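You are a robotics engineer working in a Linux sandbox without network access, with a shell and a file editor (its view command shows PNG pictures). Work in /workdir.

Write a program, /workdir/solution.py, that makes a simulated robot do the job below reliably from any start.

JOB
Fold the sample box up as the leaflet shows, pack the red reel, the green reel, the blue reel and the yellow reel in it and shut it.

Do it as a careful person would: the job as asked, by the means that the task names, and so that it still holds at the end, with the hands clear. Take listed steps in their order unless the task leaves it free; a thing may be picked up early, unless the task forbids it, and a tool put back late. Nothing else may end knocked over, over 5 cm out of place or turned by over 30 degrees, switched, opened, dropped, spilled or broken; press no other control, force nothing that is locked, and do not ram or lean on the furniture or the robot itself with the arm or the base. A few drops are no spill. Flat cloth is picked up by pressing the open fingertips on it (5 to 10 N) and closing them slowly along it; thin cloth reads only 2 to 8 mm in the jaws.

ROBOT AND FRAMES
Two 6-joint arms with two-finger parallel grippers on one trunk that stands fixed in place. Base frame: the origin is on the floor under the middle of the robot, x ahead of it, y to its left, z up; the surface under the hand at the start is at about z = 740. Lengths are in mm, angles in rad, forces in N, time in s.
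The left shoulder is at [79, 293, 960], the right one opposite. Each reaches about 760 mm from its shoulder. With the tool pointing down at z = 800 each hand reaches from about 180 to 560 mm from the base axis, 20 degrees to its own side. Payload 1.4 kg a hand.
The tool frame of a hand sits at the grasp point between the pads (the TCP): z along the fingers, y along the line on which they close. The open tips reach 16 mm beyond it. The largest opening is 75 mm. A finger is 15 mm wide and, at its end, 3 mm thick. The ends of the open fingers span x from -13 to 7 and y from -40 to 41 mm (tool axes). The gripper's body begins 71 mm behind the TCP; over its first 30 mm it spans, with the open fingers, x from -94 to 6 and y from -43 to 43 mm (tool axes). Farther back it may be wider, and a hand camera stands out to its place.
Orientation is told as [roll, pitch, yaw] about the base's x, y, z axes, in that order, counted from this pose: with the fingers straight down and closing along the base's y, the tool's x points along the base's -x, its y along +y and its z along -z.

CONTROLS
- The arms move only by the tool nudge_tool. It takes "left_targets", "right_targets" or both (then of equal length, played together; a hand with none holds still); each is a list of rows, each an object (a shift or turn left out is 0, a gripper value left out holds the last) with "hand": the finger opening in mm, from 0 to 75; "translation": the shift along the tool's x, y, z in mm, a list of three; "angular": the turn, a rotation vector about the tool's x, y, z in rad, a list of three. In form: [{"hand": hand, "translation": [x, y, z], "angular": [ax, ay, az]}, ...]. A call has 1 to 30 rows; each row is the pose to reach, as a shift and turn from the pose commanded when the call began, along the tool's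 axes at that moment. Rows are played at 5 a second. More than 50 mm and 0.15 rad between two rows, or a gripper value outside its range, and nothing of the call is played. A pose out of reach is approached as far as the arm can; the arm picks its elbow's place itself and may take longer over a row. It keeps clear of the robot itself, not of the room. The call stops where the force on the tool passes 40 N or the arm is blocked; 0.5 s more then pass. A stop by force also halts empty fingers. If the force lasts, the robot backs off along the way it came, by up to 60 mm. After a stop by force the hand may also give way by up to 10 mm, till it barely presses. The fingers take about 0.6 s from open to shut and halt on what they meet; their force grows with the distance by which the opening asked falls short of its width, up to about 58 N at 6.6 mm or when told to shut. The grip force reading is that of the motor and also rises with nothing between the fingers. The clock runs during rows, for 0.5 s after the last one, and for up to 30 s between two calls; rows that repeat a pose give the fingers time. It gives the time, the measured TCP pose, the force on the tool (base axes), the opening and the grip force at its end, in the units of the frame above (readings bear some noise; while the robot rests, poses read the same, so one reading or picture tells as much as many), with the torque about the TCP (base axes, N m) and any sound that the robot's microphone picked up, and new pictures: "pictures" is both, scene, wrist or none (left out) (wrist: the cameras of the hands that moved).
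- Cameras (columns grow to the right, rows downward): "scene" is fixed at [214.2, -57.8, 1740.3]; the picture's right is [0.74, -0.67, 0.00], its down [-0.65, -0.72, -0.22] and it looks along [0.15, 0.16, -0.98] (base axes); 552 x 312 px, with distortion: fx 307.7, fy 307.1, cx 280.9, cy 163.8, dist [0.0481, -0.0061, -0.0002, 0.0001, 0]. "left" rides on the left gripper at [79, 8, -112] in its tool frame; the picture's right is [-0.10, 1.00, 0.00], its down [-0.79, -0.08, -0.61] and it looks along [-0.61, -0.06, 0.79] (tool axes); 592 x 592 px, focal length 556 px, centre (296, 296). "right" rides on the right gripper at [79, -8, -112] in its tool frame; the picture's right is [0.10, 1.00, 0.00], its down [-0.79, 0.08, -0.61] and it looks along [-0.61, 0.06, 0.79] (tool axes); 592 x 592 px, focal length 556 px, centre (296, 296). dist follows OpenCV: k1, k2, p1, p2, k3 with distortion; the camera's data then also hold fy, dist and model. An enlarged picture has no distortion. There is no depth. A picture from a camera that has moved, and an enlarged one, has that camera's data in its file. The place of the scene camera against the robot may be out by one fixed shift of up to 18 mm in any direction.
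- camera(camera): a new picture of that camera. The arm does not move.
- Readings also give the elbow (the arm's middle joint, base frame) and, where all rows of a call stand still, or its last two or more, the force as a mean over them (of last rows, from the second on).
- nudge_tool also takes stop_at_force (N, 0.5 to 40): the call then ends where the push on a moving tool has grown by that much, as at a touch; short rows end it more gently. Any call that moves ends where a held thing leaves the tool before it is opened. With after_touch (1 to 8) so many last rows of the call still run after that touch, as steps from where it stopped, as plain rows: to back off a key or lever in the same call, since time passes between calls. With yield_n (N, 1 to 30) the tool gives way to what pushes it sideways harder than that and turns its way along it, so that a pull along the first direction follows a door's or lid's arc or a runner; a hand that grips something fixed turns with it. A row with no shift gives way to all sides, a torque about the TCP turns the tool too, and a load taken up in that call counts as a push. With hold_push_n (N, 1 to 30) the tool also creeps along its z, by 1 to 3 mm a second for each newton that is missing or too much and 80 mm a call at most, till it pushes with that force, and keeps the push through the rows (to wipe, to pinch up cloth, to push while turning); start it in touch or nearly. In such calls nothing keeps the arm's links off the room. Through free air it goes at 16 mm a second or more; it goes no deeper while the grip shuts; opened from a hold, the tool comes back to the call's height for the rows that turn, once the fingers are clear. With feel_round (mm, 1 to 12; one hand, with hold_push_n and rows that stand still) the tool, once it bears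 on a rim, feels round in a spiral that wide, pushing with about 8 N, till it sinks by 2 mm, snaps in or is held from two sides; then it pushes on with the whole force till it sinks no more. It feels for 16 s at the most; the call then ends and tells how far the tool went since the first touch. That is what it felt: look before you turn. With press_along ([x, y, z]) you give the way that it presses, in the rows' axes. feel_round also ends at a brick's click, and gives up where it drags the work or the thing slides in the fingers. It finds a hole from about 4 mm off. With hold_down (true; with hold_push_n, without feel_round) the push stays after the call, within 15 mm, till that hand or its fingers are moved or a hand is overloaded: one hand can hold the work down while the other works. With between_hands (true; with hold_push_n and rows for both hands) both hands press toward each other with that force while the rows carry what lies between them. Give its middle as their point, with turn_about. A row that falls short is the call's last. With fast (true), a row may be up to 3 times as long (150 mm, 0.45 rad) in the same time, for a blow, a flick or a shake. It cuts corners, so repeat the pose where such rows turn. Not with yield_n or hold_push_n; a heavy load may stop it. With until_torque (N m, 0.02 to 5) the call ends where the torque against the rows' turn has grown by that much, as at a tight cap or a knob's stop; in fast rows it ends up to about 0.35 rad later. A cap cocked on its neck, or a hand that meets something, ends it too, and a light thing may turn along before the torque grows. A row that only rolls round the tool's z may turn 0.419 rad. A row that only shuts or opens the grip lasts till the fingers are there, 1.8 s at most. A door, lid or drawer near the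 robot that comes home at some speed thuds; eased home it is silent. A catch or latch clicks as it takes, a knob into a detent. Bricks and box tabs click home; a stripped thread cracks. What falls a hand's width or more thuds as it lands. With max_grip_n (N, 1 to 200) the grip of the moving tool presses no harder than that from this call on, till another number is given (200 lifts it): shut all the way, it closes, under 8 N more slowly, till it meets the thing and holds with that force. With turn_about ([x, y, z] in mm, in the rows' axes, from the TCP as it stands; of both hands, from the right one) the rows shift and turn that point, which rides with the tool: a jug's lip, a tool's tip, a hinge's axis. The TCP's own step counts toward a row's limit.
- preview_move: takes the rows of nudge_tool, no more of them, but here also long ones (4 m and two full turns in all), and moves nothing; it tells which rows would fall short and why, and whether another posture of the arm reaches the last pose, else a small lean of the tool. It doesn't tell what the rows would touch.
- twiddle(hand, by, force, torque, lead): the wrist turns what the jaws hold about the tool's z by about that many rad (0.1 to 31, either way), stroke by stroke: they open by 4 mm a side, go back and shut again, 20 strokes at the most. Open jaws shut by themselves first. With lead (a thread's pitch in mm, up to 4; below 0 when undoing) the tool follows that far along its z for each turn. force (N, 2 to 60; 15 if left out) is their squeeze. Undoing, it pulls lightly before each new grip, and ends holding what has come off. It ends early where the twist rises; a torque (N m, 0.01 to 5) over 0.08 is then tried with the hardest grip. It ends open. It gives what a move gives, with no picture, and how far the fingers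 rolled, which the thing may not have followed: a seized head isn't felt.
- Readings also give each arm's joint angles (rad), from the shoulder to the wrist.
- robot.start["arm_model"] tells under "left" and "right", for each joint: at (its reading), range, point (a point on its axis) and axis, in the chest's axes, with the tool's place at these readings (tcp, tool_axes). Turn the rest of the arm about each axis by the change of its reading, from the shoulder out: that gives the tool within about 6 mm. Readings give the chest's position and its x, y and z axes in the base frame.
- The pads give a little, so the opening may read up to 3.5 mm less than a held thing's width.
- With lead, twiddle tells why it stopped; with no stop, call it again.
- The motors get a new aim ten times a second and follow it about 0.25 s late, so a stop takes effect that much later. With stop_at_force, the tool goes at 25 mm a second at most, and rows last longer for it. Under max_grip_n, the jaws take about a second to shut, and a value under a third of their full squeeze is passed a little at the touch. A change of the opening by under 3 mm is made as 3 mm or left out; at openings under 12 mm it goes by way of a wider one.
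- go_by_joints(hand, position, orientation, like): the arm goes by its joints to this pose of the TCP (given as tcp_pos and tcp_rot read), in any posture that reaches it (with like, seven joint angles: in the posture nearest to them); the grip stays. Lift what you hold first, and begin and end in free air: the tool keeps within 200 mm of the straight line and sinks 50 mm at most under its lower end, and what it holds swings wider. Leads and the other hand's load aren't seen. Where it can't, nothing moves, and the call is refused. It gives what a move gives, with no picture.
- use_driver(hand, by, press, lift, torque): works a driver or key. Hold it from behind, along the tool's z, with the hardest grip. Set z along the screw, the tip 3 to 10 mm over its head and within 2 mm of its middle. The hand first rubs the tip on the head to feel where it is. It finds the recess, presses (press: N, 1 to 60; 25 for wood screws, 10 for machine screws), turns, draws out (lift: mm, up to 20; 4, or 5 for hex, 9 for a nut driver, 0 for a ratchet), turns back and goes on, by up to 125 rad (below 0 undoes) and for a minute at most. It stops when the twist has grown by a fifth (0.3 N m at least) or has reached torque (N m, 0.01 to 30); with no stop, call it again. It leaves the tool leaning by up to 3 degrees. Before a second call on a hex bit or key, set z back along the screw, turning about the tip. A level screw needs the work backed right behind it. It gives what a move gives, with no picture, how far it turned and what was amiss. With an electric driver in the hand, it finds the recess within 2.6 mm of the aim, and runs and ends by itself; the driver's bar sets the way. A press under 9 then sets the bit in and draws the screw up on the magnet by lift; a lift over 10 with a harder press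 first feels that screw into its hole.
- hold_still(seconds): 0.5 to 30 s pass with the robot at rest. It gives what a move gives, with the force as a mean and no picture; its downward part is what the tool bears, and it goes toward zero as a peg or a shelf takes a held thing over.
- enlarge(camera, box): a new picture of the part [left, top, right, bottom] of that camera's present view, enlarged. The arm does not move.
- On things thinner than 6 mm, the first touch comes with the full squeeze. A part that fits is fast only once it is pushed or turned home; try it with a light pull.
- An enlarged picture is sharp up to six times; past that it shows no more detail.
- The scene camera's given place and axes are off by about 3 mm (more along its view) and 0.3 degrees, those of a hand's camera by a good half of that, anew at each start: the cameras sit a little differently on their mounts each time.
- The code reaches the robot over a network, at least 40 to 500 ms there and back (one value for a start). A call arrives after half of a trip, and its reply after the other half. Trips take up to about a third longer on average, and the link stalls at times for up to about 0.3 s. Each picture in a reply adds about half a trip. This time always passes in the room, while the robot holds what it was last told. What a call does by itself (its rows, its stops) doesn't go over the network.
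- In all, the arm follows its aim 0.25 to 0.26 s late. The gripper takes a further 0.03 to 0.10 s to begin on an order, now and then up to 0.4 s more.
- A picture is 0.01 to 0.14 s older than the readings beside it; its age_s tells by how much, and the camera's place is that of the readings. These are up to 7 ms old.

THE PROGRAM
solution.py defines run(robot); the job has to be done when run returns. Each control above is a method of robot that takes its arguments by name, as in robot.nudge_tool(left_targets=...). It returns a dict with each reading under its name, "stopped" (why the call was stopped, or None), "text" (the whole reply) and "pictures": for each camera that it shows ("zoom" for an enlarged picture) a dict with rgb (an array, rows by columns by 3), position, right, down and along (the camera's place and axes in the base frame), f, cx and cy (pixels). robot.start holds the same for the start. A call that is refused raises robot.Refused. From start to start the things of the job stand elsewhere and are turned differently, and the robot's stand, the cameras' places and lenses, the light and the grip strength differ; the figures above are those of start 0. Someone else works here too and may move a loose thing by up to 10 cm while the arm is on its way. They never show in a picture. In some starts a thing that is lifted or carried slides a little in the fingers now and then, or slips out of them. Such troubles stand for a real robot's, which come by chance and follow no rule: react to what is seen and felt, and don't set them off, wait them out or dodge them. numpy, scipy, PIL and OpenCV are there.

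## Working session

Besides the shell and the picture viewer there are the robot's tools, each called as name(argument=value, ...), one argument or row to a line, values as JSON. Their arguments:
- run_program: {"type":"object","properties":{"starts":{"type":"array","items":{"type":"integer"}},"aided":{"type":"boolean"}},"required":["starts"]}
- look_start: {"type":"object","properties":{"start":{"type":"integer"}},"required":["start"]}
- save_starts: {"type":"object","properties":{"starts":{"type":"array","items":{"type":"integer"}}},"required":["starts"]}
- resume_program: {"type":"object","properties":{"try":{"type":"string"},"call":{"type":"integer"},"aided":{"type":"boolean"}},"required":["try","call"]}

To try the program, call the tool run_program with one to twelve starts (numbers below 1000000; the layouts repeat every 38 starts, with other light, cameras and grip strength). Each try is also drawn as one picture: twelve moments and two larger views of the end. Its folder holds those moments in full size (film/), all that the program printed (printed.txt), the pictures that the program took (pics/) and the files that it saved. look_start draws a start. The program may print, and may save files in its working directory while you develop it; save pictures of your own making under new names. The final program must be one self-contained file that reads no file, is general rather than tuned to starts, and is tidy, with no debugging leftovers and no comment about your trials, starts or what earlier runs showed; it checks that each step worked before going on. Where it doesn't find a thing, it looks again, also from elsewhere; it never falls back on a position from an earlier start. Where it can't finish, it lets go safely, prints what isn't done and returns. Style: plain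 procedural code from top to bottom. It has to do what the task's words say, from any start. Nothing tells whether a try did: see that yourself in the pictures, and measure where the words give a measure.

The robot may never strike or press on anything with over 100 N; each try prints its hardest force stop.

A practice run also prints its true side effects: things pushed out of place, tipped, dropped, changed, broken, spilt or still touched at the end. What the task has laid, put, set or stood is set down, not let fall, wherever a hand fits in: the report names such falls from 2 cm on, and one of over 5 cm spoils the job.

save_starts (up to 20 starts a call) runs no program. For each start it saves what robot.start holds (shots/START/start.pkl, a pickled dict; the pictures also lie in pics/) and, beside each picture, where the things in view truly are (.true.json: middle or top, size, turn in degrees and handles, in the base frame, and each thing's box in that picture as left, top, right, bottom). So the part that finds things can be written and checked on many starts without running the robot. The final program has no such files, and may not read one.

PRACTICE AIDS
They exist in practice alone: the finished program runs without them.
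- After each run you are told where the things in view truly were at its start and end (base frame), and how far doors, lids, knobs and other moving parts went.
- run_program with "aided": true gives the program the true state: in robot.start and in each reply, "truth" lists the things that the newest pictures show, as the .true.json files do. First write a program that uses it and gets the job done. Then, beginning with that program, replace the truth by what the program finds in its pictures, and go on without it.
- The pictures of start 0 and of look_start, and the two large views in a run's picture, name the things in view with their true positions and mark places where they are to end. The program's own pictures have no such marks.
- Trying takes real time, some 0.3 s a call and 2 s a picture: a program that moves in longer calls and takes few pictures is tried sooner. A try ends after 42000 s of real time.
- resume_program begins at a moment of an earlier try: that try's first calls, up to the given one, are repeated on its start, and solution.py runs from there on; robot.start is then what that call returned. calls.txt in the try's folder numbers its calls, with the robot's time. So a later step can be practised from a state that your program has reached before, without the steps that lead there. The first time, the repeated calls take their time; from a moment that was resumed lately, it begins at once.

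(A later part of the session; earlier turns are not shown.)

```bash
cd /workdir; cat src/b_eye.py
```

```text
# ---------------------------------------------------------------- the blank

CARD = 2.8


def both_sides(cuts):
    return cuts + [[(u, -v) for u, v in reversed(cut)] for cut in cuts]


# Panel: its parent, the ends of its crease and its cut edges (card on the left hand).
PANELS = {
    'base': (None, [], both_sides([[(-67, 26.3), (-67, 62.7), (-62.1, 62.7), (-62.1, 26.3), (-67, 26.3)]])),
    'front': ('base', [(-71.6, -81.8), (-71.6, 81.8)], both_sides([[(-76, 81.8), (-119, 81.8)]])),
    'top': ('front', [(-119.7, -78.2), (-119.7, 78.2)], both_sides([[(-120, 78.2), (-126, 78.2)]])),
    'inner': ('top', [(-126.4, -78.2), (-126.4, 78.2)],
              both_sides([[(-127, 78.2), (-170.7, 75.3), (-170.7, 61), (-173.9, 59.5), (-173.9, 28.5), (-170.7, 27), (-170.7, 0)]])),
    'back': ('base', [(71.5, 80.8), (71.5, -80.8)], both_sides([[(119, 80.8), (72, 80.8)]])),
    'lid': ('back', [(119.6, 76.9), (119.6, -76.9)], both_sides([[(250.7, 76.8), (244, 76.8)]])),
    'tuck': ('lid', [(250.7, 71.5), (250.7, -71.5)], both_sides([[(290.2, 0), (290.2, 60.3), (251, 71.5)]])),
    'left side': ('base', [(-68.2, 81.5), (68.2, 81.5)], [[(67.7, 128.1), (-67.7, 128.1)]]),
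    'left front ear': ('left side', [(-68.2, 83.9), (-68.2, 126.4)],
                       [[(-68.5, 126.4), (-107, 126.4), (-127, 116.2), (-127, 83.9), (-68.5, 83.9)]]),
    'left back ear': ('left side', [(68.2, 126.4), (68.2, 84.1)],
                      [[(68.5, 84.1), (122.6, 84.1), (122.6, 117), (103.5, 126.4), (68.5, 126.4)]]),
    'left wing': ('lid', [(125, 76.9), (243.5, 76.9)],
                  [[(243.5, 77.5), (229, 115.8), (168.5, 115.8), (155, 108.5), (139.5, 98), (131, 90), (126.5, 83), (125, 77.5)]]),
}
PANELS.update({name.replace('left', 'right'): (parent.replace('left', 'right'), both_sides([crease])[1], both_sides(cuts)[1:])
               for name, (parent, crease, cuts) in PANELS.items() if 'left' in name})


def panel_pose(name, folds):
    """Turn and shift that take a panel's middle plane from the flat blank to its folded place."""
    parent, crease, _ = PANELS[name]
    if parent is None:
        return np.eye(3), UP * CARD / 2
    R, shift = panel_pose(parent, folds)
    hinge, end = np.array([(*point, 0) for point in crease])
    fold = turn(np.sign(end - hinge), np.radians(folds.get(name, 0)))
    return R @ fold, shift + R @ (hinge - fold @ hinge)


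def lies_flat(name, folds):
    return name is None or abs(folds.get(name, 0)) < 3 and lies_flat(PANELS[name][0], folds)


def hangs_on(name, creases):
    return name is not None and (name in creases or hangs_on(PANELS[name][0], creases))


def panel_shape(name):
    """The convex outline of a panel in the flat blank."""
    creases = [crease for other, (parent, crease, _) in PANELS.items() if name in (other, parent)]
    return cv2.convexHull(np.float32(sum(creases + PANELS[name][2], [])))[:, 0]


def flat_edges(cuts, step=3):
    """Points along edges on the upper face of the flat blank, and the edges' outward normals."""
    points, along = [], []
    for cut in cuts:
        for a, b in zip(cut, cut[1:]):
            a, b = np.array([*a, CARD]), np.array([*b, CARD])
            length = np.linalg.norm(b - a)
            n = max(1, int(length / step))
            points += [a + (b - a) * (i + .5) / n for i in range(n)]
            along += [(b - a) / length] * n
    return np.array(points), np.cross(along, UP)


def placed(points, box):
    return points @ turn(UP, box[2]).T + [box[0], box[1], TABLE]


# ---------------------------------------------------------------- pictures

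REDNESS = np.float32([1, -1.45, .45])                        # of log colours; tells card from wood in any light


def shoot(hand):
    """A hand camera's picture, with what is needed to tell where it was taken from."""
    view = dict(call('camera', camera=hand)['pictures'][hand], hand=hand, q=joints_unflexed(hand), jaw=opening(hand))
    p, R, _ = forward(now.arms[hand], joints_read(hand))
    axes = Rotation.from_matrix(np.column_stack([view['right'], view['down'], view['along']])).as_matrix()
    view['mount'] = R.T @ (view['position'] - p), R.T @ axes
    return view


def camera_pose(view, error=None):
    arm = now.arms[view['hand']]
    error = arm.error if error is None else error
    p, R = true_pose(arm, view['q'] + error[:6], error)
    return p + R @ (view['mount'][0] + error[12:15]), R @ matrix(error[15:18]) @ view['mount'][1]


def project(view, pose, points):
    d = (points - pose[0]) @ pose[1]
    return view['f'] * d[..., :2] / np.maximum(d[..., 2:], 1) + [view['cx'] - .5, view['cy'] - .5]


def past_fingers(view):
    """The mask of what a hand camera sees past its own gripper."""
    mask, gap = np.ones(np.shape(view['rgb'])[:2], np.uint8), view['jaw'] / 2
    parts = [[(x, s * y, z) for xs, ys, z in (((7, -8), (gap, gap + 3), 16), ((7, -80), (gap, gap + 27), -60)) for x in xs for y in ys]
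             for s in (1, -1)] + [[(x, y, z) for x in (7, -94) for y in (-65, 65) for z in (-62, -100)]]
    for part in parts:
        cv2.fillConvexPoly(mask, cv2.convexHull(project(view, view['mount'], np.array(part)).round().astype(np.int32)), 0)
    return cv2.erode(mask, np.ones((9, 9)))


def edge_maps(view, blur):
    """Slopes of brightness and of hue, where the picture shows card or table top, and that mask."""
    rgb = np.asarray(view['rgb']).astype(np.float32)
    bright = np.log(cv2.GaussianBlur(rgb, (0, 0), blur) + 8)[..., 1]
    hue = np.log(cv2.GaussianBlur(rgb, (0, 0), max(blur, 1.5)) + 8) @ REDNESS
    r, g, b = cv2.split(cv2.GaussianBlur(rgb, (0, 0), 1))
    warm = ((r > 1.15 * b) & (g > 25) & (r > .98 * g)).astype(np.uint8)
    warm = cv2.morphologyEx(warm, cv2.MORPH_CLOSE, cv2.getStructuringElement(cv2.MORPH_ELLIPSE, (19, 19)))
    warm = cv2.erode(warm * past_fingers(view), np.ones((7, 7)), borderValue=0).astype(np.float32)
    slopes = [cv2.Sobel(image, cv2.CV_32F, dx, 1 - dx) * gain / 8 * warm
              for image, gain in ((bright, blur / .03), (hue, max(blur, 1.5) / .012)) for dx in (1, 0)]
    return np.stack(slopes, -1), warm


def pixel_edges(view, pose, points, normals):
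    """Edge points in the picture, and their outward normals there."""
    pixels = project(view, pose, points)
    along = project(view, pose, points + np.cross(UP, normals)) - pixels
    across = np.stack([along[:, 1], -along[:, 0]], -1) / (np.linalg.norm(along, axis=1, keepdims=True) + 1e-9)
    return pixels, across * np.sign(((project(view, pose, points + normals) - pixels) * across).sum(1))[:, None]


def edge_score(slopes, across):
    bright = -(slopes[..., 0] * across[..., 0] + slopes[..., 1] * across[..., 1])
    hue = -(slopes[..., 2] * across[..., 0] + slopes[..., 3] * across[..., 1])
    return bright / (1 + np.abs(bright) / 2) + .6 * hue / (1 + np.abs(hue))


def sample(image, pixels):
    return cv2.remap(image, pixels[..., 0].astype(np.float32), pixels[..., 1].astype(np.float32), cv2.INTER_LINEAR)


# ---------------------------------------------------------------- calibration

BOX_SPREAD = np.array([15, 15, .05])
# Where a left hand's camera studies the blank from: u, v, z, heading, lean and sideways roll.
STUDY = [(-10, 30, 120, 0, 0, 0), (0, 130, 110, -1.5, 0, 0), (120, 110, 80, -1.5, .2, 0), (60, -20, 70, 0, .2, -.55),
         (10, 90, 70, -.3, .1, .45), (20, -30, 110, .7, .1, 0), (30, 120, 100, -2.2, .1, 0)]


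def nudged(pose, change):
    return pose[0] + change[:3], pose[1] @ matrix(change[3:])


def coarse_match(view, pose, points, normals, span):
    """The camera pose, turned so that the blank's outline falls best on the picture's edges."""
    slopes, _ = edge_maps(view, 2.5)
    height, width = slopes.shape[:2]
    dx, dy = (grid.reshape(-1, 1) for grid in np.meshgrid(*[np.arange(-span, span + 1, 3)] * 2))
    best = -np.inf, pose
    for roll in np.radians(np.arange(-6, 6.1, 1.5)):
        rolled = nudged(pose, np.array([0, 0, 0, 0, 0, roll]))
        pixels, across = pixel_edges(view, rolled, points[::2], normals[::2])
        x, y = ((pixels - [view['cx'], view['cy']]) / view['f']).T.clip(-1, 1)
        columns = (pixels[:, 0] + dx * (1 + x * x) + dy * x * y + .5).clip(0, width - 1).astype(int)
        rows = (pixels[:, 1] + dy * (1 + y * y) + dx * x * y + .5).clip(0, height - 1).astype(int)
        scores = edge_score(slopes[rows, columns], across).sum(1)
        k = scores.argmax()
        if scores[k] > best[0]:
            best = scores[k], nudged(rolled, np.array([0, 0, 0, dy[k, 0], -dx[k, 0], 0]) / view['f'])
    return best[1]


def match_outline(view, span):
    """Pairs the flat blank's edge points with edges in the picture; None if too few of them agree."""
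    outline, normals = flat_edges(cut for *_, cuts in PANELS.values() for cut in cuts)
    points, normals = placed(outline, now.box), normals @ turn(UP, now.box[2]).T
    start = coarse_match(view, camera_pose(view), points, normals, span)
    change, spread = np.zeros(6), np.array([10, 10, 10, .05, .05, .05])
    maps = {blur: edge_maps(view, blur) for blur in (1, 2)}
    for reach in 14, 10, 7, 5, 3, 2.5:
        slopes, warm = maps[2 if reach > 6 else 1]
        pixels, across = pixel_edges(view, nudged(start, change), points, normals)
        offsets = np.arange(-reach, reach + .01, .5)
        scores = edge_score(sample(slopes, pixels[:, None] + offsets[:, None] * across[:, None]), across[:, None])
        k = (scores * (1 - .3 * (offsets / reach) ** 2)).argmax(1)
        strength, seen = scores.max(1).clip(0, 1), sample(warm, pixels[:, None])[:, 0] > .9
        use = seen & (strength > .35) & (k > 0) & (k < len(offsets) - 1)
        if use.sum() < 30:
            return None
        match = SimpleNamespace(view=view, points=outline[use], across=across[use], weight=strength[use],
                                pixels=(pixels + offsets[k, None] * across)[use])
        change = least_squares(lambda c: np.r_[misfit(match, nudged(start, c), now.box), c / spread], change,
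                               loss='soft_l1' if reach > 6 else 'cauchy', f_scale=reach / 4, x_scale=spread).x
    agree = (np.abs(misfit(match, nudged(start, change), now.box) / match.weight) < 1.5).sum()
    return match if agree > 50 and agree > .6 * seen.sum() else None


def misfit(match, pose, box):
    pixels = project(match.view, pose, placed(match.points, box))
    return ((pixels - match.pixels) * match.across).sum(1) * match.weight


def set_error(arm, error):
    arm.q, arm.error = arm.q + error[:6] - arm.error[:6], error
    arm.goal = way(*true_pose(arm, arm.q), jaw=arm.goal['jaw'])


def fit_errors(matches, box):
    """Fits both arms' errors and the blank's place to all the pictures of the blank; tells by how many pixels each misses."""
    spread = np.r_[ERROR_SPREAD, ERROR_SPREAD, BOX_SPREAD]

    def residuals(x):
        errors = {'left': x[:18], 'right': x[18:36]}
        return np.concatenate([misfit(m, camera_pose(m.view, errors[m.view['hand']]), box + x[36:]) for m in matches] + [x / spread * 3])

    def loss(z):
        soft = np.arange(len(z)) < len(z) - len(spread)
        root = np.where(soft, np.sqrt(1 + z), 1)
        return np.array([np.where(soft, 2 * (root - 1), z), 1 / root, np.where(soft, -.5 / root ** 3, 0)])

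    start = np.r_[now.arms['left'].error, now.arms['right'].error, now.box - box]
    x = least_squares(residuals, start, loss=loss, f_scale=1.5, x_scale=spread, ftol=1e-4).x
    now.box = box + x[36:]
    set_error(now.arms['left'], x[:18])
    set_error(now.arms['right'], x[18:36])
    return [float(np.median(np.abs(misfit(m, camera_pose(m.view), now.box) / m.weight))) for m in matches]


def calibrate(hands):
    """Looks at the flat blank from several sides with each hand and fits the arms' errors to that."""
    matches, box = [], now.box
    for hand in hands:
        s, own = SIDE[hand], []
        for u, v, z, heading, lean, roll in STUDY:
            w = way(in_box(u, s * v, z), with_box(turn(X, s * roll) @ facing(s * heading, lean)), jaw=75)
            if in_reach(hand, w, .07):
                move(settle=2, **{hand: travel(hand, w, 800)})
                match = match_outline(shoot(hand), 60 if own else 120)
                if match:
                    own.append(match)
                    misses = fit_errors(matches + own, box)
        park(hand)
        if len(own) < 2 * len(hands) or max(misses) > 3.5:
            for arm in now.arms.values():
                set_error(arm, np.zeros(18))
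            raise Trouble('the pictures of the blank do not agree')
        matches += own


# ---------------------------------------------------------------- finding the box

ANGLES = np.arange(0, 116)


def panels_without(creases):
    """The panels that can be seen and do not hang on the named creases."""
    hidden = ['inner', 'left front ear', 'right front ear'] * ('inner' in now.folds)
    return [name for name in PANELS if not hangs_on(name, [*creases, *hidden]) and not (hidden and name == 'base')]


def in_sight(points, eye, folds):
    """Which points of the box frame no panel hides from the eye."""
    free = points[:, 2] > -1
    for name in PANELS:
        R, shift = panel_pose(name, folds)
        start, ray = (points - shift) @ R, (eye - points) @ R
        share = -start[:, 2] / np.where(np.abs(ray[:, 2]) < 1e-6, 1e-6, ray[:, 2])
        hit, shape = (start + share[:, None] * ray)[:, None, :2], panel_shape(name)
        side, to = np.roll(shape, -1, 0) - shape, hit - shape
        inside = (side[:, 0] * to[..., 1] - side[:, 1] * to[..., 0] > 0).all(1)
        free &= ~(inside & (share > .02) & (share < 1) & (np.abs(start[:, 2]) > CARD / 2))
    return free


def seen_edges(view, names, folds, creased=()):
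    """The panels' cut edges and some creases, as far as a view should show them: points, directions and whether they lie on the table."""
    parts = []
    for name in names:
        (R, shift), flat = panel_pose(name, folds), lies_flat(name, folds)
        points, normals = flat_edges(PANELS[name][2] + [PANELS[name][1]] * (name in creased))
        points[:, 2] = CARD / 2 * flat
        parts.append(np.column_stack([points @ R.T + shift, np.cross(UP, normals) @ R.T, np.full(len(points), flat)]))
    edges = np.concatenate(parts)
    eye = (view['pose'][0] - in_box(0, 0, 0)) @ turn(UP, now.box[2])
    return edges[in_sight(edges[:, :3], eye, folds)]


def study(hand):
    """A hand camera's picture with its maps of edges, one coarse and one fine."""
    view = shoot(hand)
    view['pose'], view['maps'] = camera_pose(view), []
    slopes, warm = edge_maps(view, 1)
    gx, gy = slopes[..., 0::2], slopes[..., 1::2]
    for blur in 3, 1.2:
        bands = [cv2.GaussianBlur(product.sum(2), (0, 0), blur + 2) for product in (gx * gx, 2 * gx * gy, gy * gy)]
        view['maps'].append((edge_maps(view, blur)[0], np.dstack(bands + [warm])))
    return view


def likeness(view, level, edges, box):
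    """For each edge point how well the picture bears it out, from -1 to 1; 0 where it cannot tell."""
    start, end = (project(view, view['pose'], placed(edges[:, :3] + edges[:, 3:6] * k, box)) for k in (0, 1))
    along = end - start
    length = np.linalg.norm(along, axis=1)
    x, y = -along[:, 1] / (length + 1e-9), along[:, 0] / (length + 1e-9)
    slopes, bands = (sample(image, start[:, None])[:, 0] for image in view['maps'][level])
    band = np.sqrt((bands[:, 0] * x * x + bands[:, 1] * x * y + bands[:, 2] * y * y).clip(0))
    score = np.where(edges[:, 6], edge_score(slopes, np.stack([x, y], -1)) / 1.6, band / (band + 1.2))
    return (score.clip(-.2, 1) - .3) * (bands[:, 3] > .9) * (length / 2).clip(0, 1)


def place_box(view, names, reach=27):
    """Fits the box's place to the edges of the named panels; tells whether they were found."""
    edges, spread = seen_edges(view, names, now.folds), np.array([reach, reach, reach / 150])
    middle = edges[:, :2].mean(0)

    def moved(change):
        heading = now.box[2] + change[2]
        return np.r_[(in_box(*middle, 0) - turn(UP, heading) @ [*middle, 0])[:2] + change[:2], heading]

    def cost(share, level):
        return 2 * share @ share - likeness(view, level, edges, moved(share * spread)).sum()

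    grid = np.stack(np.meshgrid(*[np.linspace(-1, 1, 2 * int(reach / n) + 1) for n in (2.2, 2.2, 3.3)]), -1).reshape(-1, 3)
    share = min(grid, key=lambda share: cost(share, 0))
    for level in 0, 1:
        simplex = share + np.r_[np.zeros((1, 3)), np.eye(3) / reach]
        share = minimize(cost, share, (level,), 'Nelder-Mead', options=dict(initial_simplex=simplex, xatol=.005, fatol=.01)).x
    scores = likeness(view, 1, edges, moved(share * spread))
    for telling in np.abs(edges[:, 3]) < .8, np.abs(edges[:, 4]) < .8:
        if (scores[telling] > 0).sum() < max(10, .55 * (scores[telling] != 0).sum()):
            return False
    now.box = view['box'] = moved(share * spread)
    return True


def support(views, names, angles, creased=()):
    """How well the pictures bear out the named panels' edges with some creases at these angles; edges that overlap count once."""
    total = 0
    for view in views:
        edges = seen_edges(view, names, {**now.folds, **angles}, creased) * [1, 1, 1, 1, 1, 1, 0]
        pixels = project(view, view['pose'], placed(edges[:, :3], view['box']))
        crowd = np.exp(-cdist(pixels, pixels, 'sqeuclidean') / 18).sum(1)
        total += (likeness(view, 1, edges, view['box']) / crowd).sum()
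    return total


def read_creases(views, creases):
    """Sets the creases to the angles that fit the pictures best; tells whether all of them were found."""
    for i, name in enumerate(creases):
        names = panels_without([crease for crease in creases[i + 1:] if hangs_on(crease, [name])])
        scores = np.array([support(views, names, {name: angle}) for angle in ANGLES])
        best = np.argmax(scores - .03 * np.abs(ANGLES - now.folds.get(name, 0)))
        if scores[best] < np.median(scores) + 3:
            return False
        now.folds[name] = float(ANGLES[best])
    return True


def card_map(view, xs, ys):
    """The table as the scene camera sees it, x along the rows: by how much each spot is redder than those round it."""
    axes = np.array([view['right'], view['down'], view['along']])
    d = (np.stack(np.meshgrid(xs, ys, TABLE + CARD, indexing='ij'), -1)[:, :, 0] - view['position']) @ axes.T
    flat = d[..., :2] / d[..., 2:]
    square, (k1, k2) = (flat ** 2).sum(2, keepdims=True), view.get('dist', (0, 0))[:2]
    pixels = flat * (1 + k1 * square + k2 * square ** 2) * view['f'] + [view['cx'] - .5, view['cy'] - .5]
    rgb = cv2.GaussianBlur(sample(np.float32(view['rgb']), pixels), (0, 0), 1)
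    r, g, b = cv2.split(rgb)
    warm = cv2.erode(np.float32((r > 1.2 * b) & (r > g) & (g > 25) & (r < 250)), np.ones((3, 3)))
    hue = np.log(rgb + 8) @ REDNESS
    around = cv2.GaussianBlur(hue * warm, (0, 0), 12) / (cv2.GaussianBlur(warm, (0, 0), 12) + 1e-6)
    return np.clip((hue - around) / .015, -1, 1) * warm


def silhouette(eye, heading, step, half):
    """The outline of the box on the table, seen from the eye: positive just inside and negative just outside."""
    mask = np.zeros((2 * half + 1, 2 * half + 1), np.float32)
    for name in PANELS:
        R, shift = panel_pose(name, now.folds)
        rays = (panel_shape(name) @ R[:, :2].T + shift) @ turn(UP, heading).T - eye
        shadow = (eye + rays * (CARD - eye[2]) / rays[:, 2:])[:, 1::-1]
        cv2.fillConvexPoly(mask, np.int32(np.round(shadow / step + half)), 1)
    mask = cv2.morphologyEx(mask, cv2.MORPH_CLOSE, np.ones((3, 3)))
    return mask - cv2.GaussianBlur(mask, (0, 0), 6)


def locate():
    """Finds the box to within a few centimetres with the scene camera."""
    view, step, half = call('camera', camera='scene')['pictures']['scene'], 2.5, 130
    xs, ys = np.arange(180 - half * step, 580 + half * step, step), np.arange(-220 - half * step, 220 + half * step, step)
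    card, found = card_map(view, xs, ys), []
    for heading in np.radians(np.arange(-60, 60, 1.5)):
        model = silhouette(view['position'] - [380, 0, TABLE], heading, step, half)
        _, score, _, (column, row) = cv2.minMaxLoc(cv2.matchTemplate(card, model, cv2.TM_CCORR))
        found.append((score, xs[row + half], ys[column + half], heading))
    now.box = np.array(max(found)[1:])


def look_at(hand, point, distance, heading=0, lean=0):
    """Aims a hand's camera at a point, leaning no more than asked unless the arm needs it."""
    ways = [way(point, facing(heading, lean + more), (-35, 0, distance), jaw=75) for more in np.arange(0, .8, .05)]
    move(settle=2, **{hand: travel(hand, next((w for w in ways if in_reach(hand, w, .08)), ways[-1]), 850)})


def survey(hand, look, *creases):
    """Updates the box's place and the angles of the named creases; a look is a point (u, v), a distance, a heading and a lean."""
    u, v, distance, heading, *lean = look
    views = []
    for swing, farther in (.45, 0), (-.45, 0), (0, 25), (None, 25), (.3, 50), (-.3, 50):
        if swing is None and not views:
            park(hand)
            locate()
        look_at(hand, in_box(u, v, 0), distance + farther, now.box[2] + heading - SIDE[hand] * (swing or 0), *lean)
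        view = study(hand)
        if place_box(view, panels_without(creases)):
            views = [earlier for earlier in views if np.linalg.norm((earlier['box'] - now.box) * [1, 1, 100]) < 6] + [view]
            if len(views) > 1 and read_creases(views, creases):
                now.box = np.mean([view['box'] for view in views], axis=0)
                return views
    raise Trouble('the box is not as it should be')
```

```bash
cd /workdir; cat src/c_steps.py
```

```text
# ---------------------------------------------------------------- holding and moving the box

TIP = (4, 0, 16)
OVERVIEW = (-5, 0, 135, 0)


def on_panel(name, folds, at, fingers, spine, tip=(0, 0, 16), push=(0, 0, 0), jaw=None):
    """A waypoint told in the flat blank's axes and carried along by a folded panel.

    The fingers point along `fingers`, and their straight backs look as nearly as they can along `spine`.
    """
    R, shift = panel_pose(name, {**now.folds, **folds})
    z = np.array(fingers) / np.linalg.norm(fingers)
    y = np.cross(z, spine) / np.linalg.norm(np.cross(z, spine))
    return way(in_box(*(R @ at + shift)), with_box(R @ np.column_stack([np.cross(y, z), y, z])), tip, with_box(R @ push), jaw)


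def landing(w, push):
    """Waypoints that touch down gently and then press."""
    return [raised(w, 6), dict(w, rows=3), dict(w, push=-UP * push)]


def hold_down(hand, u, v, push=14, jaw=40, lean=.5):
    """Presses the box on the table with two open fingertips, leaning away from the other hand."""
    w = way(in_box(u, v, 2), with_box(facing(-1.4 * SIDE[hand], lean)), TIP, jaw=jaw)
    move(**{hand: travel(hand, raised(w, 58), 840)})
    move(step=12, **{hand: landing(w, push)})


def on_side(angle, u, h=14, jaw=0, lean=0):
    """The left hand's fingers on both faces of the left side wall, their tips h above its crease."""
    return on_panel('left side', {'left side': angle}, (u, 81.5 + h, 0), (np.sin(lean), -np.cos(lean), 0), -X, jaw=jaw)


def take_side(u, h=14, lean=0):
    angle = now.folds['left side']
    move(left=travel('left', on_side(angle, u, 75, 30, lean)))
    move(step=15, left=on_side(angle, u, h, 30, lean))
    if not 1 < grip('left', on_side(angle, u, h, 0, lean), 200) < 7:
        raise Trouble('the side wall is not between the fingers')


def let_side_go(u):
    angle = (now.folds['left side'] + 90) / 2
    move(left=[on_side(90, u), on_side(angle, u, 14, 30), on_side(angle, u, 75, 30)])


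def shift_box(goal):
    """Slides the box to a place by its left side wall."""
    take_side(-20)
    move(step=10, left=on_side(90, -20))
    now.box = np.array(goal, float)
    move(step=10, settle=2, left=on_side(90, -20))
    let_side_go(-20)


def slide_blank(hand, goal):
    """Slides and turns the blank under two fingertips that press on a side wall and its back ear."""
    def at(z):
        return way(in_box(74, 105 * SIDE[hand], z), with_box(facing(-SIDE[hand] * np.pi / 2, .25)), TIP, jaw=75)

    start, swing = at(2), goal[2] - now.box[2]
    move(**{hand: travel(hand, at(30), 830)})
    move(step=8, **{hand: landing(start, 16)})
    now.box = np.array(goal, float)
    end = dict(at(2), axes=turn(UP, np.clip(swing / 2, -.07, .07)) @ at(2)['axes'])      # the fingertips slip as they turn
    shift = end['at'] - start['at']
    drag = shift / max(np.linalg.norm(shift), 10) * 6 - UP * 16
    move(step=8, **{hand: [dict(start, push=drag), dict(end, push=drag, rows=12)]})
    work(hand, [end] * 2, most=22, down=16)
    move(**{hand: stay(hand, (0, 0, 0))})
    lift_off(hand)


def is_at(place):
    """Whether the box lies straight ahead, between the nearest and the farthest x of a place."""
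    x, y, heading = now.box
    if now.folds.get('left side', 0) < 60:
        return place[0] <= x <= place[2] and abs(y) < 18 and abs(heading) < .1
    return place[0] <= x <= place[2] and abs(y) < 15 and abs(y + 250 * heading) < 14 and abs(heading) < .045


def get_ready(hand, place, look, *creases):
    """Surveys the box and brings it to a place (nearest, best and farthest x) unless it is there."""
    for _ in range(6):
        expected = is_at(place)
        views = survey(hand, look, *creases) if expected else survey(hand, OVERVIEW)
        if is_at(place):
            if expected:
                return views
        elif now.folds.get('left side', 0) < 60:
            slide_blank(hand, (place[1], 0, 0))
        else:
            park(*{hand} - {'left'})
            shift_box((place[1], 0, 0))
            park(*{'left'} - {hand})
    raise Trouble('the box does not stay in its place')


MIDDLE = (325, 350, 378)


def lay_out():
    """Finds the blank, calibrates the arms on it and slides it to the middle."""
    park(*HANDS)
    locate()
    now.first_x = now.first_x or now.box[0]
    if not is_at(MIDDLE):
        hand = 'left' if now.box[2] > 0 else 'right'
        calibrate([hand])
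        get_ready(hand, MIDDLE, OVERVIEW)
        park(hand)
    calibrate(HANDS)


# ---------------------------------------------------------------- side walls, wings and tuck

def flap(name, hand, hinge, inward, length, heading, leans, rolls=(-.15, -.48)):
    """A flap and how a hand gets at it: a point of its crease, the way in from there, and the leans to break and to fold it."""
    inward = np.array([*inward, 0.0])
    return SimpleNamespace(name=name, hand=hand, hinge=np.array([*hinge, CARD]), inward=inward, length=length, rolls=rolls,
                           axes=[facing(heading, lean) for lean in leans], sense=np.sign(facing(heading)[:, 1] @ inward))


def astride(f, finger, across, z, roll, gap, push=0, jaw=None, rows=None):
    """The open hand astride a crease, with its inner (1) or outer (-1) fingertip or their middle (0)
    so far inside the crease and over the card, rolled inwards."""
    return way(in_box(*(f.hinge + f.inward * across + UP * z)), with_box(turn(np.cross(UP, f.inward), roll) @ f.axes[0]),
               (4, finger * f.sense * (gap / 2 + 1.5), 16), -UP * push, gap if jaw is None else jaw, rows)


def break_crease(f):
    """One fingertip holds the blank down while the other takes the flap by its edge and lifts it."""
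    hand, out, push = f.hand, -f.length - 8, 27
    move(options=dict(max_grip_n=15), **{hand: astride(f, -1, out, 10, -.05, 74)})
    move(step=6, **{hand: [astride(f, -1, out, -CARD - .5, -.05, 74), astride(f, -1, out, -CARD, -.05, 74, 3),
                           astride(f, 0, out + 38.5, -1.4, -.026, 74, 14)]})
    now.arms[hand].goal['jaw'] = 0
    move(**{hand: astride(f, 0, out + 42, -1.4, -.026, 74, push, 0, 4)})
    inside, ways = opening(hand) + 1.5 - f.length, []
    for angle in np.radians(np.arange(0, 51, 2.5)):
        y, z = inside + f.length * np.cos(angle), f.length * np.sin(angle) - 1.4
        roll = np.arctan2(z, y) + .01
        ways.append(astride(f, 1, inside, 0, roll, np.hypot(y, z) - 1.5, push, 0, 1))
    move(**{hand: ways})
    gap = now.arms[hand].goal['jaw'] = opening(hand)
    move(**{hand: [astride(f, 1, inside, 0, roll, gap, rows=3), astride(f, 1, inside, 8, roll, 75), astride(f, 0, -10, 60, 0, 74)]})
    now.folds[f.name] = 22


def sweep(f, upto):
    """The outer finger's pad takes the raised flap by its edge and carries it over, then its tip presses it down."""
    hand, holder, start, gap = f.hand, OTHER[f.hand], now.folds[f.name], 32

    def pad(across, z, roll):
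        axes = with_box(turn(np.cross(UP, f.inward), roll) @ f.axes[1])
        return way(in_box(*(f.hinge + f.inward * across + UP * (z - CARD / 2))), axes, (4, -f.sense * gap / 2, 16), jaw=gap)

    def on_arc(degrees):
        a, roll = np.radians(degrees), np.interp(degrees, [70, 135], f.rolls)
        out, normal = np.array([-np.cos(a), np.sin(a)]), np.array([np.sin(a), np.cos(a)])
        depth = np.interp(degrees, [50, 85], [min(f.length * np.sin(np.radians(start)) - 4, 12), 11])
        along = out if a > np.pi / 2 + roll else np.array([np.sin(roll), np.cos(roll)])
        return pad(*(out * f.length - normal * CARD / 2 - along * depth), roll)

    first, inward = on_arc(start), with_box(f.inward)
    outside = dict(first, at=first['at'] - inward * 9)
    move(step=12, **{hand: [raised(outside, 40), outside, first, dict(first, push=inward * 2)]})
    work(hand, [on_arc(a) for a in np.arange(start + 3, 70, 6)], holder, 8, least=inward * 2)
    work(hand, [on_arc(a) for a in np.r_[np.arange(max(start + 3, 72), upto, 6), upto, upto]], holder, 8)
    ease_off(hand, [on_arc(a) for a in np.arange(upto, 55, -8)] + [pad(-f.length * .6, f.length + 25, f.rolls[0])], holder)
    now.folds[f.name] = .59 * upto - 6


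def raise_flap(f, place, look, hold, uptos, least):
    """Breaks a flap's crease and folds it so far over that it springs back to no less than an angle."""
    hand, other = f.hand, OTHER[f.hand]
    for _ in range(8):
        get_ready(hand, place, look, f.name)
        if now.folds[f.name] >= least:
            return park(hand)
        move(**{hand: travel(hand, astride(f, 0, -10, 70, 0, 74), 840)})
        if now.folds[f.name] < 13:
            break_crease(f)
        else:
            hold_down(other, *hold)
            sweep(f, uptos[int(now.folds[f.name] > 40)])
            lift_off(other)
            park(other)
    raise Trouble(f'the {f.name} does not stay up')


def raise_side(hand):
    s = SIDE[hand]
    f = flap(hand + ' side', hand, (22, 81.5 * s), (0, -s), 46.6, 0, (.2, .2))
    raise_flap(f, MIDDLE, (-20, 55 * s, 135, 0), (12, -48 * s), (138, 142), 68)


def raise_tuck():
    f = flap('tuck', 'left', (250.7, 40), (-1, 0), 39.5, -np.pi / 2, (.65, .65), (-.1, -.1))
    raise_flap(f, (228, 255, 262), (225, 50, 110, -np.pi / 2), (150, -50, 14, 40, .7), (105, 115), 48)


def raise_wing(hand):
    s = SIDE[hand]
    f = flap(hand + ' wing', hand, (190, 76.9 * s), (0, -s), 39, 0, (.45, .2))
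    raise_flap(f, (230, 260, 285), (160, 80 * s, 90, 0), (175, -38 * s), (170, 178), 87)


# ---------------------------------------------------------------- the ears

def ear(hand, end):
    """The name of an ear; end is -1 in front and 1 behind."""
    return f"{hand} {'front' if end < 0 else 'back'} ear"


def break_ear(hand, end):
    """Pinches an ear and turns it about its crease."""
    s, name = SIDE[hand], ear(hand, end)
    upto, radius = (66, 46) if end < 0 else (60, 41)

    def at(angle, jaw, h=26):
        return on_panel(name, {name: angle}, (end * (68.2 + radius), s * (81.5 + h), 0), (0, -s, 0), -X, jaw=jaw)

    first = now.folds[name]
    while upto > 45 and not in_reach(hand, at(upto, 0)):
        upto -= 2
    move(**{hand: travel(hand, at(first, 36, 75))})
    move(step=15, **{hand: at(first, 36)})
    grip(hand, at(first, 0), 16)
    move(**{hand: [at(a, 0) for a in np.linspace(first, upto, int((upto - first) / 6))]})
    rest = upto * .53
    move(**{hand: [at(a, 0) for a in np.linspace(upto, rest + 15, 6)] + [at(rest + 5, 30), at(rest, 30, 80)]})
    now.folds[name] = upto * .47


def squeeze_ear(hand, end, upto):
    """One finger backs the side wall while the other sweeps the ear round towards it."""
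    s, name, radius = SIDE[hand], ear(hand, end), 38
    edge, farthest = (7, 30) if end > 0 else (-19, 20)

    def at(angle, force=0, h=26, clear=0):
        a = np.radians(angle)
        inner = np.sin(a) * min(radius, farthest / max(np.cos(a), .1)) - np.interp(angle, [50, 90, 120], [10, 0, -1.5])
        gap = max(inner + 2 + clear, 15 if angle < 90 else 0)
        beyond = min(radius * np.cos(a), farthest) + 1.5 * np.sin(a)
        point = end * (68.2 + beyond), s * (81.5 + h), inner + np.interp(angle, [90, 130], [0, 4])
        push = force * np.array([-end * np.sin(a) ** .5, 0, max(0, np.cos(a))])
        return on_panel(hand + ' side', {}, point, (0, -s, 0), -X, (edge, -s * gap / 2, 16), push, gap)

    start, rest = now.folds[name] - 18, .59 * upto - 7
    move(**{hand: travel(hand, at(start, 0, 75, 10))})
    move(step=15, **{hand: [at(start, 0, 26, 10)] + [at(a, 1.3, 26, np.interp(a, [110, 135], [10, 0]))
                                                     for a in np.linspace(start, min(upto, 165), 20)]})
    if upto > 165:
        grip(hand, at(175), 12)
    move(**{hand: [at(a) for a in np.linspace(upto - 4, rest - 16, 24)] + [at(rest - 19, 0, 80, 6)]})
    now.folds[name] = rest


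def fold_ears(hand):
    """Folds a side's ears in.  The right front one is left short, so that it springs against the front wall."""
    s, other = SIDE[hand], OTHER[hand]
    goals = {-1: (172, 75) if hand == 'left' else (128, 48), 1: (172, 80)}
    for attempt in range(4):
        get_ready(hand, MIDDLE, (-45, 55 * s, 160, 0), hand + ' side', ear(hand, -1), ear(hand, 1))
        ends = [end for end, (_, least) in goals.items() if now.folds[ear(hand, end)] < least]
        if not ends or attempt == 3:
            break
        park(hand)
        hold_down(other, -5, -52 * s, 12)
        for end in ends:
            if now.folds[ear(hand, end)] < 18:
                break_ear(hand, end)
            squeeze_ear(hand, end, goals[end][0])
        lift_off(other)
        park(other)
    park(hand)
    if ends:
        raise Trouble(f'the {ear(hand, ends[0])} does not stay in')
```

```bash
cd /workdir; cat src/c_z_front.py src/c_zy_reels.py
```

```text
# ---------------------------------------------------------------- the front wall

AHEAD = (381, 387, 397)


def swung(w, pitch, shift, push, twist):
    """A waypoint carried along with the box, which is tipped nose down about its front crease and shifted."""
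    R, centre = turn(with_box(Y), -np.radians(pitch)), in_box(-71.6, 0, 0)
    return way(centre + R @ (w['at'] - centre) + with_box(X) * shift, R @ w['axes'], w['tip'], with_box(push), w['jaw'],
               twist=with_box(-Y) * twist)


def break_front():
    """Takes the box by a side wall and tips it on to its nose, so that the table bends the front wall up."""
    def side(angle, h=12, jaw=0, lean=-.25):
        return on_side(angle, -48, h, jaw, lean)

    def tipped(degrees, load=1):
        shift = max(nearest, np.interp(degrees, [5, 30, 56], [345, 395, 445])) - now.box[0]
        down, twist = np.interp(degrees, [0, 15, 30], [6, 6, 4]), np.interp(degrees, [0, 10, 25], [100, 500, 300])
        return swung(side(84), degrees, shift, load * np.array([1.5 * (15 < degrees < 56), 0, -down]), load * twist)

    nearest = np.clip(now.first_x - 20, AHEAD[1], 435)       # the front wall has to be over the table, as it was at first
    take_side(-48, 12, -.25)
    move(step=10, left=[side(84), tipped(0, 0)])
    move(left=[tipped(a) for a in np.linspace(0, 68, 24)])
    move(left=[tipped(a, np.interp(a, [34, 68], [0, .8])) for a in np.linspace(68, 0, 18)])
    now.box = np.array([AHEAD[1], 0, 0.0])
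    move(step=10, left=[side(84), side(76), side(74, jaw=30), side(74, 75, 30, 0)])


def course(keys, step):
    """Rows of numbers a step apart along the line through the key rows, measured by their first two columns."""
    keys = np.array(keys, float)
    length = np.r_[0, np.linalg.norm(np.diff(keys[:, :2], axis=0), axis=1).cumsum()]
    return np.column_stack([np.interp(np.linspace(0, length[-1], int(length[-1] / step) + 2), length, column) for column in keys.T])


def roll_front():
    """While the left hand holds the box, the right one stands the front wall up and wipes the inner wall over."""
    def pad(u, z, jaw=40, roll=.1):
        axes = turn(Y, roll) @ facing(np.pi / 2, np.interp(u, [-154, -84], [.3, .68]))
        return way(in_box(u, -46, z), with_box(axes), (4, jaw / 2, 16), jaw=jaw)

    def behind(angle, back=0, up=0):
        depth, roll, a = np.interp(angle, [45, 90], [13, 24]), np.interp(angle, [50, 90], [-.1, .1]), np.radians(angle)
        return pad(-73 - 102 * np.cos(a) - depth * np.tan(roll) - back, 1.4 + 102 * np.sin(a) - depth + up, 40, roll)

    rest = now.folds['front']
    wipe = [(-72, 80, 40), (-62, 79, 40), (-53, 73, 40), (-47, 63, 40), (-44, 53, 40), (-43, 44, 25), (-43, 38, 15)]
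    take_side(10)
    move(step=10, left=[dict(on_side(92, 10), push=-UP * push) for push in (5, 16)])
    move(step=12, options=dict(max_grip_n=200), right=travel('right', behind(rest, 9, 50)) + [behind(rest, 9), behind(rest)])
    work('right', [behind(angle) for angle in np.linspace(rest + 3, 90, 12)], 'left', 6)
    work('right', [pad(*row) for row in course(wipe, 3.5)], 'left')
    move(right=stay('right', -UP * 6), left=stay('left', -UP * 10))
    now.folds['left side'] = 88
    let_side_go(10)


def lock_front():
    """The left hand's far fingertip takes the inner wall over and turns it down, and a rolling pinch sets its tabs in their slots."""
    def pinch(angle, roll=.12, clear=0, up=0, push=0, shut=False):
        a = np.radians(angle)
        u, z = -66 + 35 * np.cos(a) + 1.5 * np.sin(a), 51.5 - 35 * np.sin(a) + 1.5 * np.cos(a)
        jaw = (u + 73.5) * np.cos(roll) + (50 - z) * np.sin(roll) + clear
        axes = with_box(turn(Y, roll) @ facing(-np.pi / 2, .55))
        return way(in_box(u, 42, z + up), axes, (6, jaw / 2, 16), -UP * push, 0 if shut else jaw)

    move(step=12, options=dict(max_grip_n=25), left=travel('left', pinch(22, 0, 16, 40), 860) + [pinch(22, 0, 16)])
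    move(left=[pinch(a, .05, 12, push=np.interp(a, [22, 30], [0, 4])) for a in (26, 30, 34)], right=stay('right', -UP * 2))
    lift_off('right', 60)
    park('right')
    for a in np.arange(38, 84, 6):
        move(left=pinch(a, .12, np.interp(a, [34, 52], [12, 0]), push=4))
    grip('left', pinch(90, push=4), 25)
    for roll in .2, .28, .36:
        move(left=dict(pinch(90, roll, up=-(roll - .12) * 12, push=7, shut=True), rows=3))
    move(left=[pinch(90, .12, shut=True), pinch(90, 0, 25), pinch(90, 0, 25, 70)])


def press_top():
    """Presses the rolled top of the front wall level."""
    def top(z, push=0):
        return way(in_box(-68, 0, z), with_box(facing(0, .05)), (0, 0, 16), -UP * push, 60)

    move(left=travel('left', top(70), 850))
    move(step=6, left=[top(52), top(52, 20), top(52, 20)])
    move(left=[top(52), top(80)])


LOCKED = {'front': 90, 'top': 88, 'inner': 92, 'left side': 90, 'right side': 90, 'left front ear': 90, 'right front ear': 90}


def close_front():
    for _ in range(3):
        get_ready('left', (325, 376, 397) if now.folds.get('front', 0) < 15 else AHEAD, (-100, 30, 150, 0), 'left side', 'front')
        if now.folds['front'] < 15:
            break_front()
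            now.folds['front'] = 30
        else:
            now.sounds = ''
            roll_front()
            lock_front()
            if 'click' in now.sounds:
                now.folds.update(LOCKED)
                survey('left', OVERVIEW)
                return press_top()
    raise Trouble('the tabs have not clicked')



# ---------------------------------------------------------------- the reels

REEL_WIDTH, REEL_TOP = 54, 23
# Reel: its hue, the hand on its side and its place in the box.
REELS = {'red': (0, 'left', (37, 31)), 'green': (135, 'left', (-15, 31)),
         'blue': (222, 'right', (37, -31)), 'yellow': (46, 'right', (-15, -31))}


def spot_reels(view):
    """Where a hand's camera sees reels: each is found by its dark hole and named by the hue round that."""
    eye, axes = pose = camera_pose(view)
    middle, steps = eye + axes[:, 2] * (TABLE + REEL_TOP - eye[2]) / axes[2, 2], np.arange(-280, 280, .8)
    grid = np.stack(np.meshgrid(middle[0] + steps, middle[1] + steps, TABLE + REEL_TOP), -1)[:, :, 0]
    rgb = cv2.GaussianBlur(np.float32(view['rgb']), (0, 0), .8) * past_fingers(view)[..., None]
    plan = sample(rgb, project(view, pose, grid))
    ring = np.abs(np.hypot(*np.mgrid[-12:13, -12:13]) - 11) < .7
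    bright = plan.max(2)
    holes = cv2.erode(bright, np.uint8(ring), borderValue=0) > 1.7 * cv2.blur(bright, (5, 5)) + 12
    found = {}
    for column, row in cv2.connectedComponentsWithStats(np.uint8(holes))[3][1:]:
        around = np.median(cv2.getRectSubPix(plan, ring.shape, (column, row))[ring], axis=0)
        hue, saturation, _ = cv2.cvtColor(np.float32([[around]]) / 255, cv2.COLOR_RGB2HSV)[0, 0]
        for colour, (own, _, _) in REELS.items():
            if saturation > .15 and abs((hue - own + 180) % 360 - 180) < (12 if own < 90 else 30):
                found[colour] = grid[0, 0, :2] + .8 * np.array([column, row])
    return found


def at_reel(spot, heading, up=0, back=0, jaw=None, push=0):
    """The fingers on both sides of a reel, leaning so that they take up least room, and away from the robot when near it."""
    axes = turn(Y, np.clip((255 - spot[0]) / 120, 0, .15)) @ facing(heading, .35)
    return way([*spot[:2], TABLE + 9 + up], axes, (0, 0, 16 + back), -UP * push, jaw)


def search(hand, colour):
    """Looks for a reel on a hand's side of the table and in the box."""
    s = SIDE[hand]
    for x, y in (370, 300), (270, 300), (450, 400), (450, 200), (300, 420), (300, 180), (520, 300), (330, 40), (450, 40):
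        look_at(hand, [x, s * y, TABLE], 200)
        spot = spot_reels(shoot(hand)).get(colour)
        if spot is not None:
            return spot
    raise Trouble(f'the {colour} reel is not to be seen')


def platform_gap(w):
    """How far the open gripper and its camera stay from the platform that the arms stand on."""
    edges = np.array([[(7, 41, 16), (7, 64, -60)], [(-8, 41, 16), (-80, 64, -60)], [(-80, 64, -60), (-94, 64, -75)],
                      [(7, 64, -60), (7, 72, -100)], [(86, 45, -108), (100, 20, -125)], [(86, 45, -108), (7, 20, -100)]])
    points = np.linspace(edges[:, 0], edges[:, 1], 12).reshape(-1, 3)
    x, _, z = ((np.r_[points, points * [1, -1, 1]] - w['tip']) @ w['axes'].T + w['at']).T
    return np.maximum(x - 164, z - 856).min()


def heading_for(hand, spot, attempt):
    """A heading at which the hand can take a reel; another one at each attempt."""
    reach, gaps = spot - now.arms[hand].points[0][:2], {}
    for roll in 0, .7, -.7, 1.2, -1.2, 1.5, -1.5, 1.8, -1.8:
        heading = np.arctan2(reach[1], reach[0]) - SIDE[hand] * roll
        ways = [at_reel(spot, heading, *offset) for offset in ((0, 0), (22, 0), (0, 75), (90, 0))]
        if all(in_reach(hand, w) for w in ways):
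            gaps[heading] = min(12, *map(platform_gap, ways))
    if not gaps:
        raise Trouble(f'a reel at {spot.round()} is out of reach')
    best = [heading for heading, gap in gaps.items() if gap > max(gaps.values()) - 3]
    return best[attempt % len(best)]


def pick(hand, colour, spot, attempt):
    """Looks at a reel from close by until it is under the fingers and takes it; tells whether it is held."""
    for _ in range(4):
        heading = heading_for(hand, spot, attempt)
        move(settle=2, **{hand: travel(hand, at_reel(spot, heading, 0, 75, 75), 835)})
        last, spot = spot, spot_reels(shoot(hand)).get(colour)
        if spot is None:
            spot = search(hand, colour)
        elif np.linalg.norm(spot - last) < 12:
            move(step=15, **{hand: [at_reel(spot, heading, 22), at_reel(spot, heading)]})
            width = grip(hand, at_reel(spot, heading), 25)
            if abs(width - REEL_WIDTH + 1) < 5:
                move(step=15, **{hand: at_reel(spot, heading, 70)})
                return opening(hand) > REEL_WIDTH - 6
            move(**{hand: [at_reel(spot, heading, jaw=75), at_reel(spot, heading, 70)]})
            break
    return False


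def put(hand, u, v):
    """Lowers the held reel where there is room, slides it to its place and lets go."""
    heading, start = now.box[2], in_box(u - 12, v, 0)
    move(**{hand: travel(hand, at_reel(start, heading, 65), 835)})
    move(step=8, **{hand: [at_reel(start, heading, 1), at_reel(in_box(u, v, 0), heading, 0), at_reel(in_box(u, v, 0), heading, -1, push=1)]})
    jaw = now.arms[hand].goal['jaw'] = opening(hand) + 7
    move(step=12, **{hand: [dict(at_reel(in_box(u, v, 0), heading, jaw=jaw), rows=3), at_reel(in_box(u, v, 0), heading, 70)]})


def pack(colour):
    _, hand, place = REELS[colour]
    for attempt in range(6):
        spot = spot_reels(get_ready(hand, (345, 371, 385), OVERVIEW)[0]).get(colour)
        if spot is not None and np.linalg.norm(spot - in_box(*place, 0)[:2]) < 11:
            return park(hand)
        if pick(hand, colour, search(hand, colour) if spot is None else spot, attempt):
            put(hand, *place)
    raise Trouble(f'the {colour} reel is not in its place')
```

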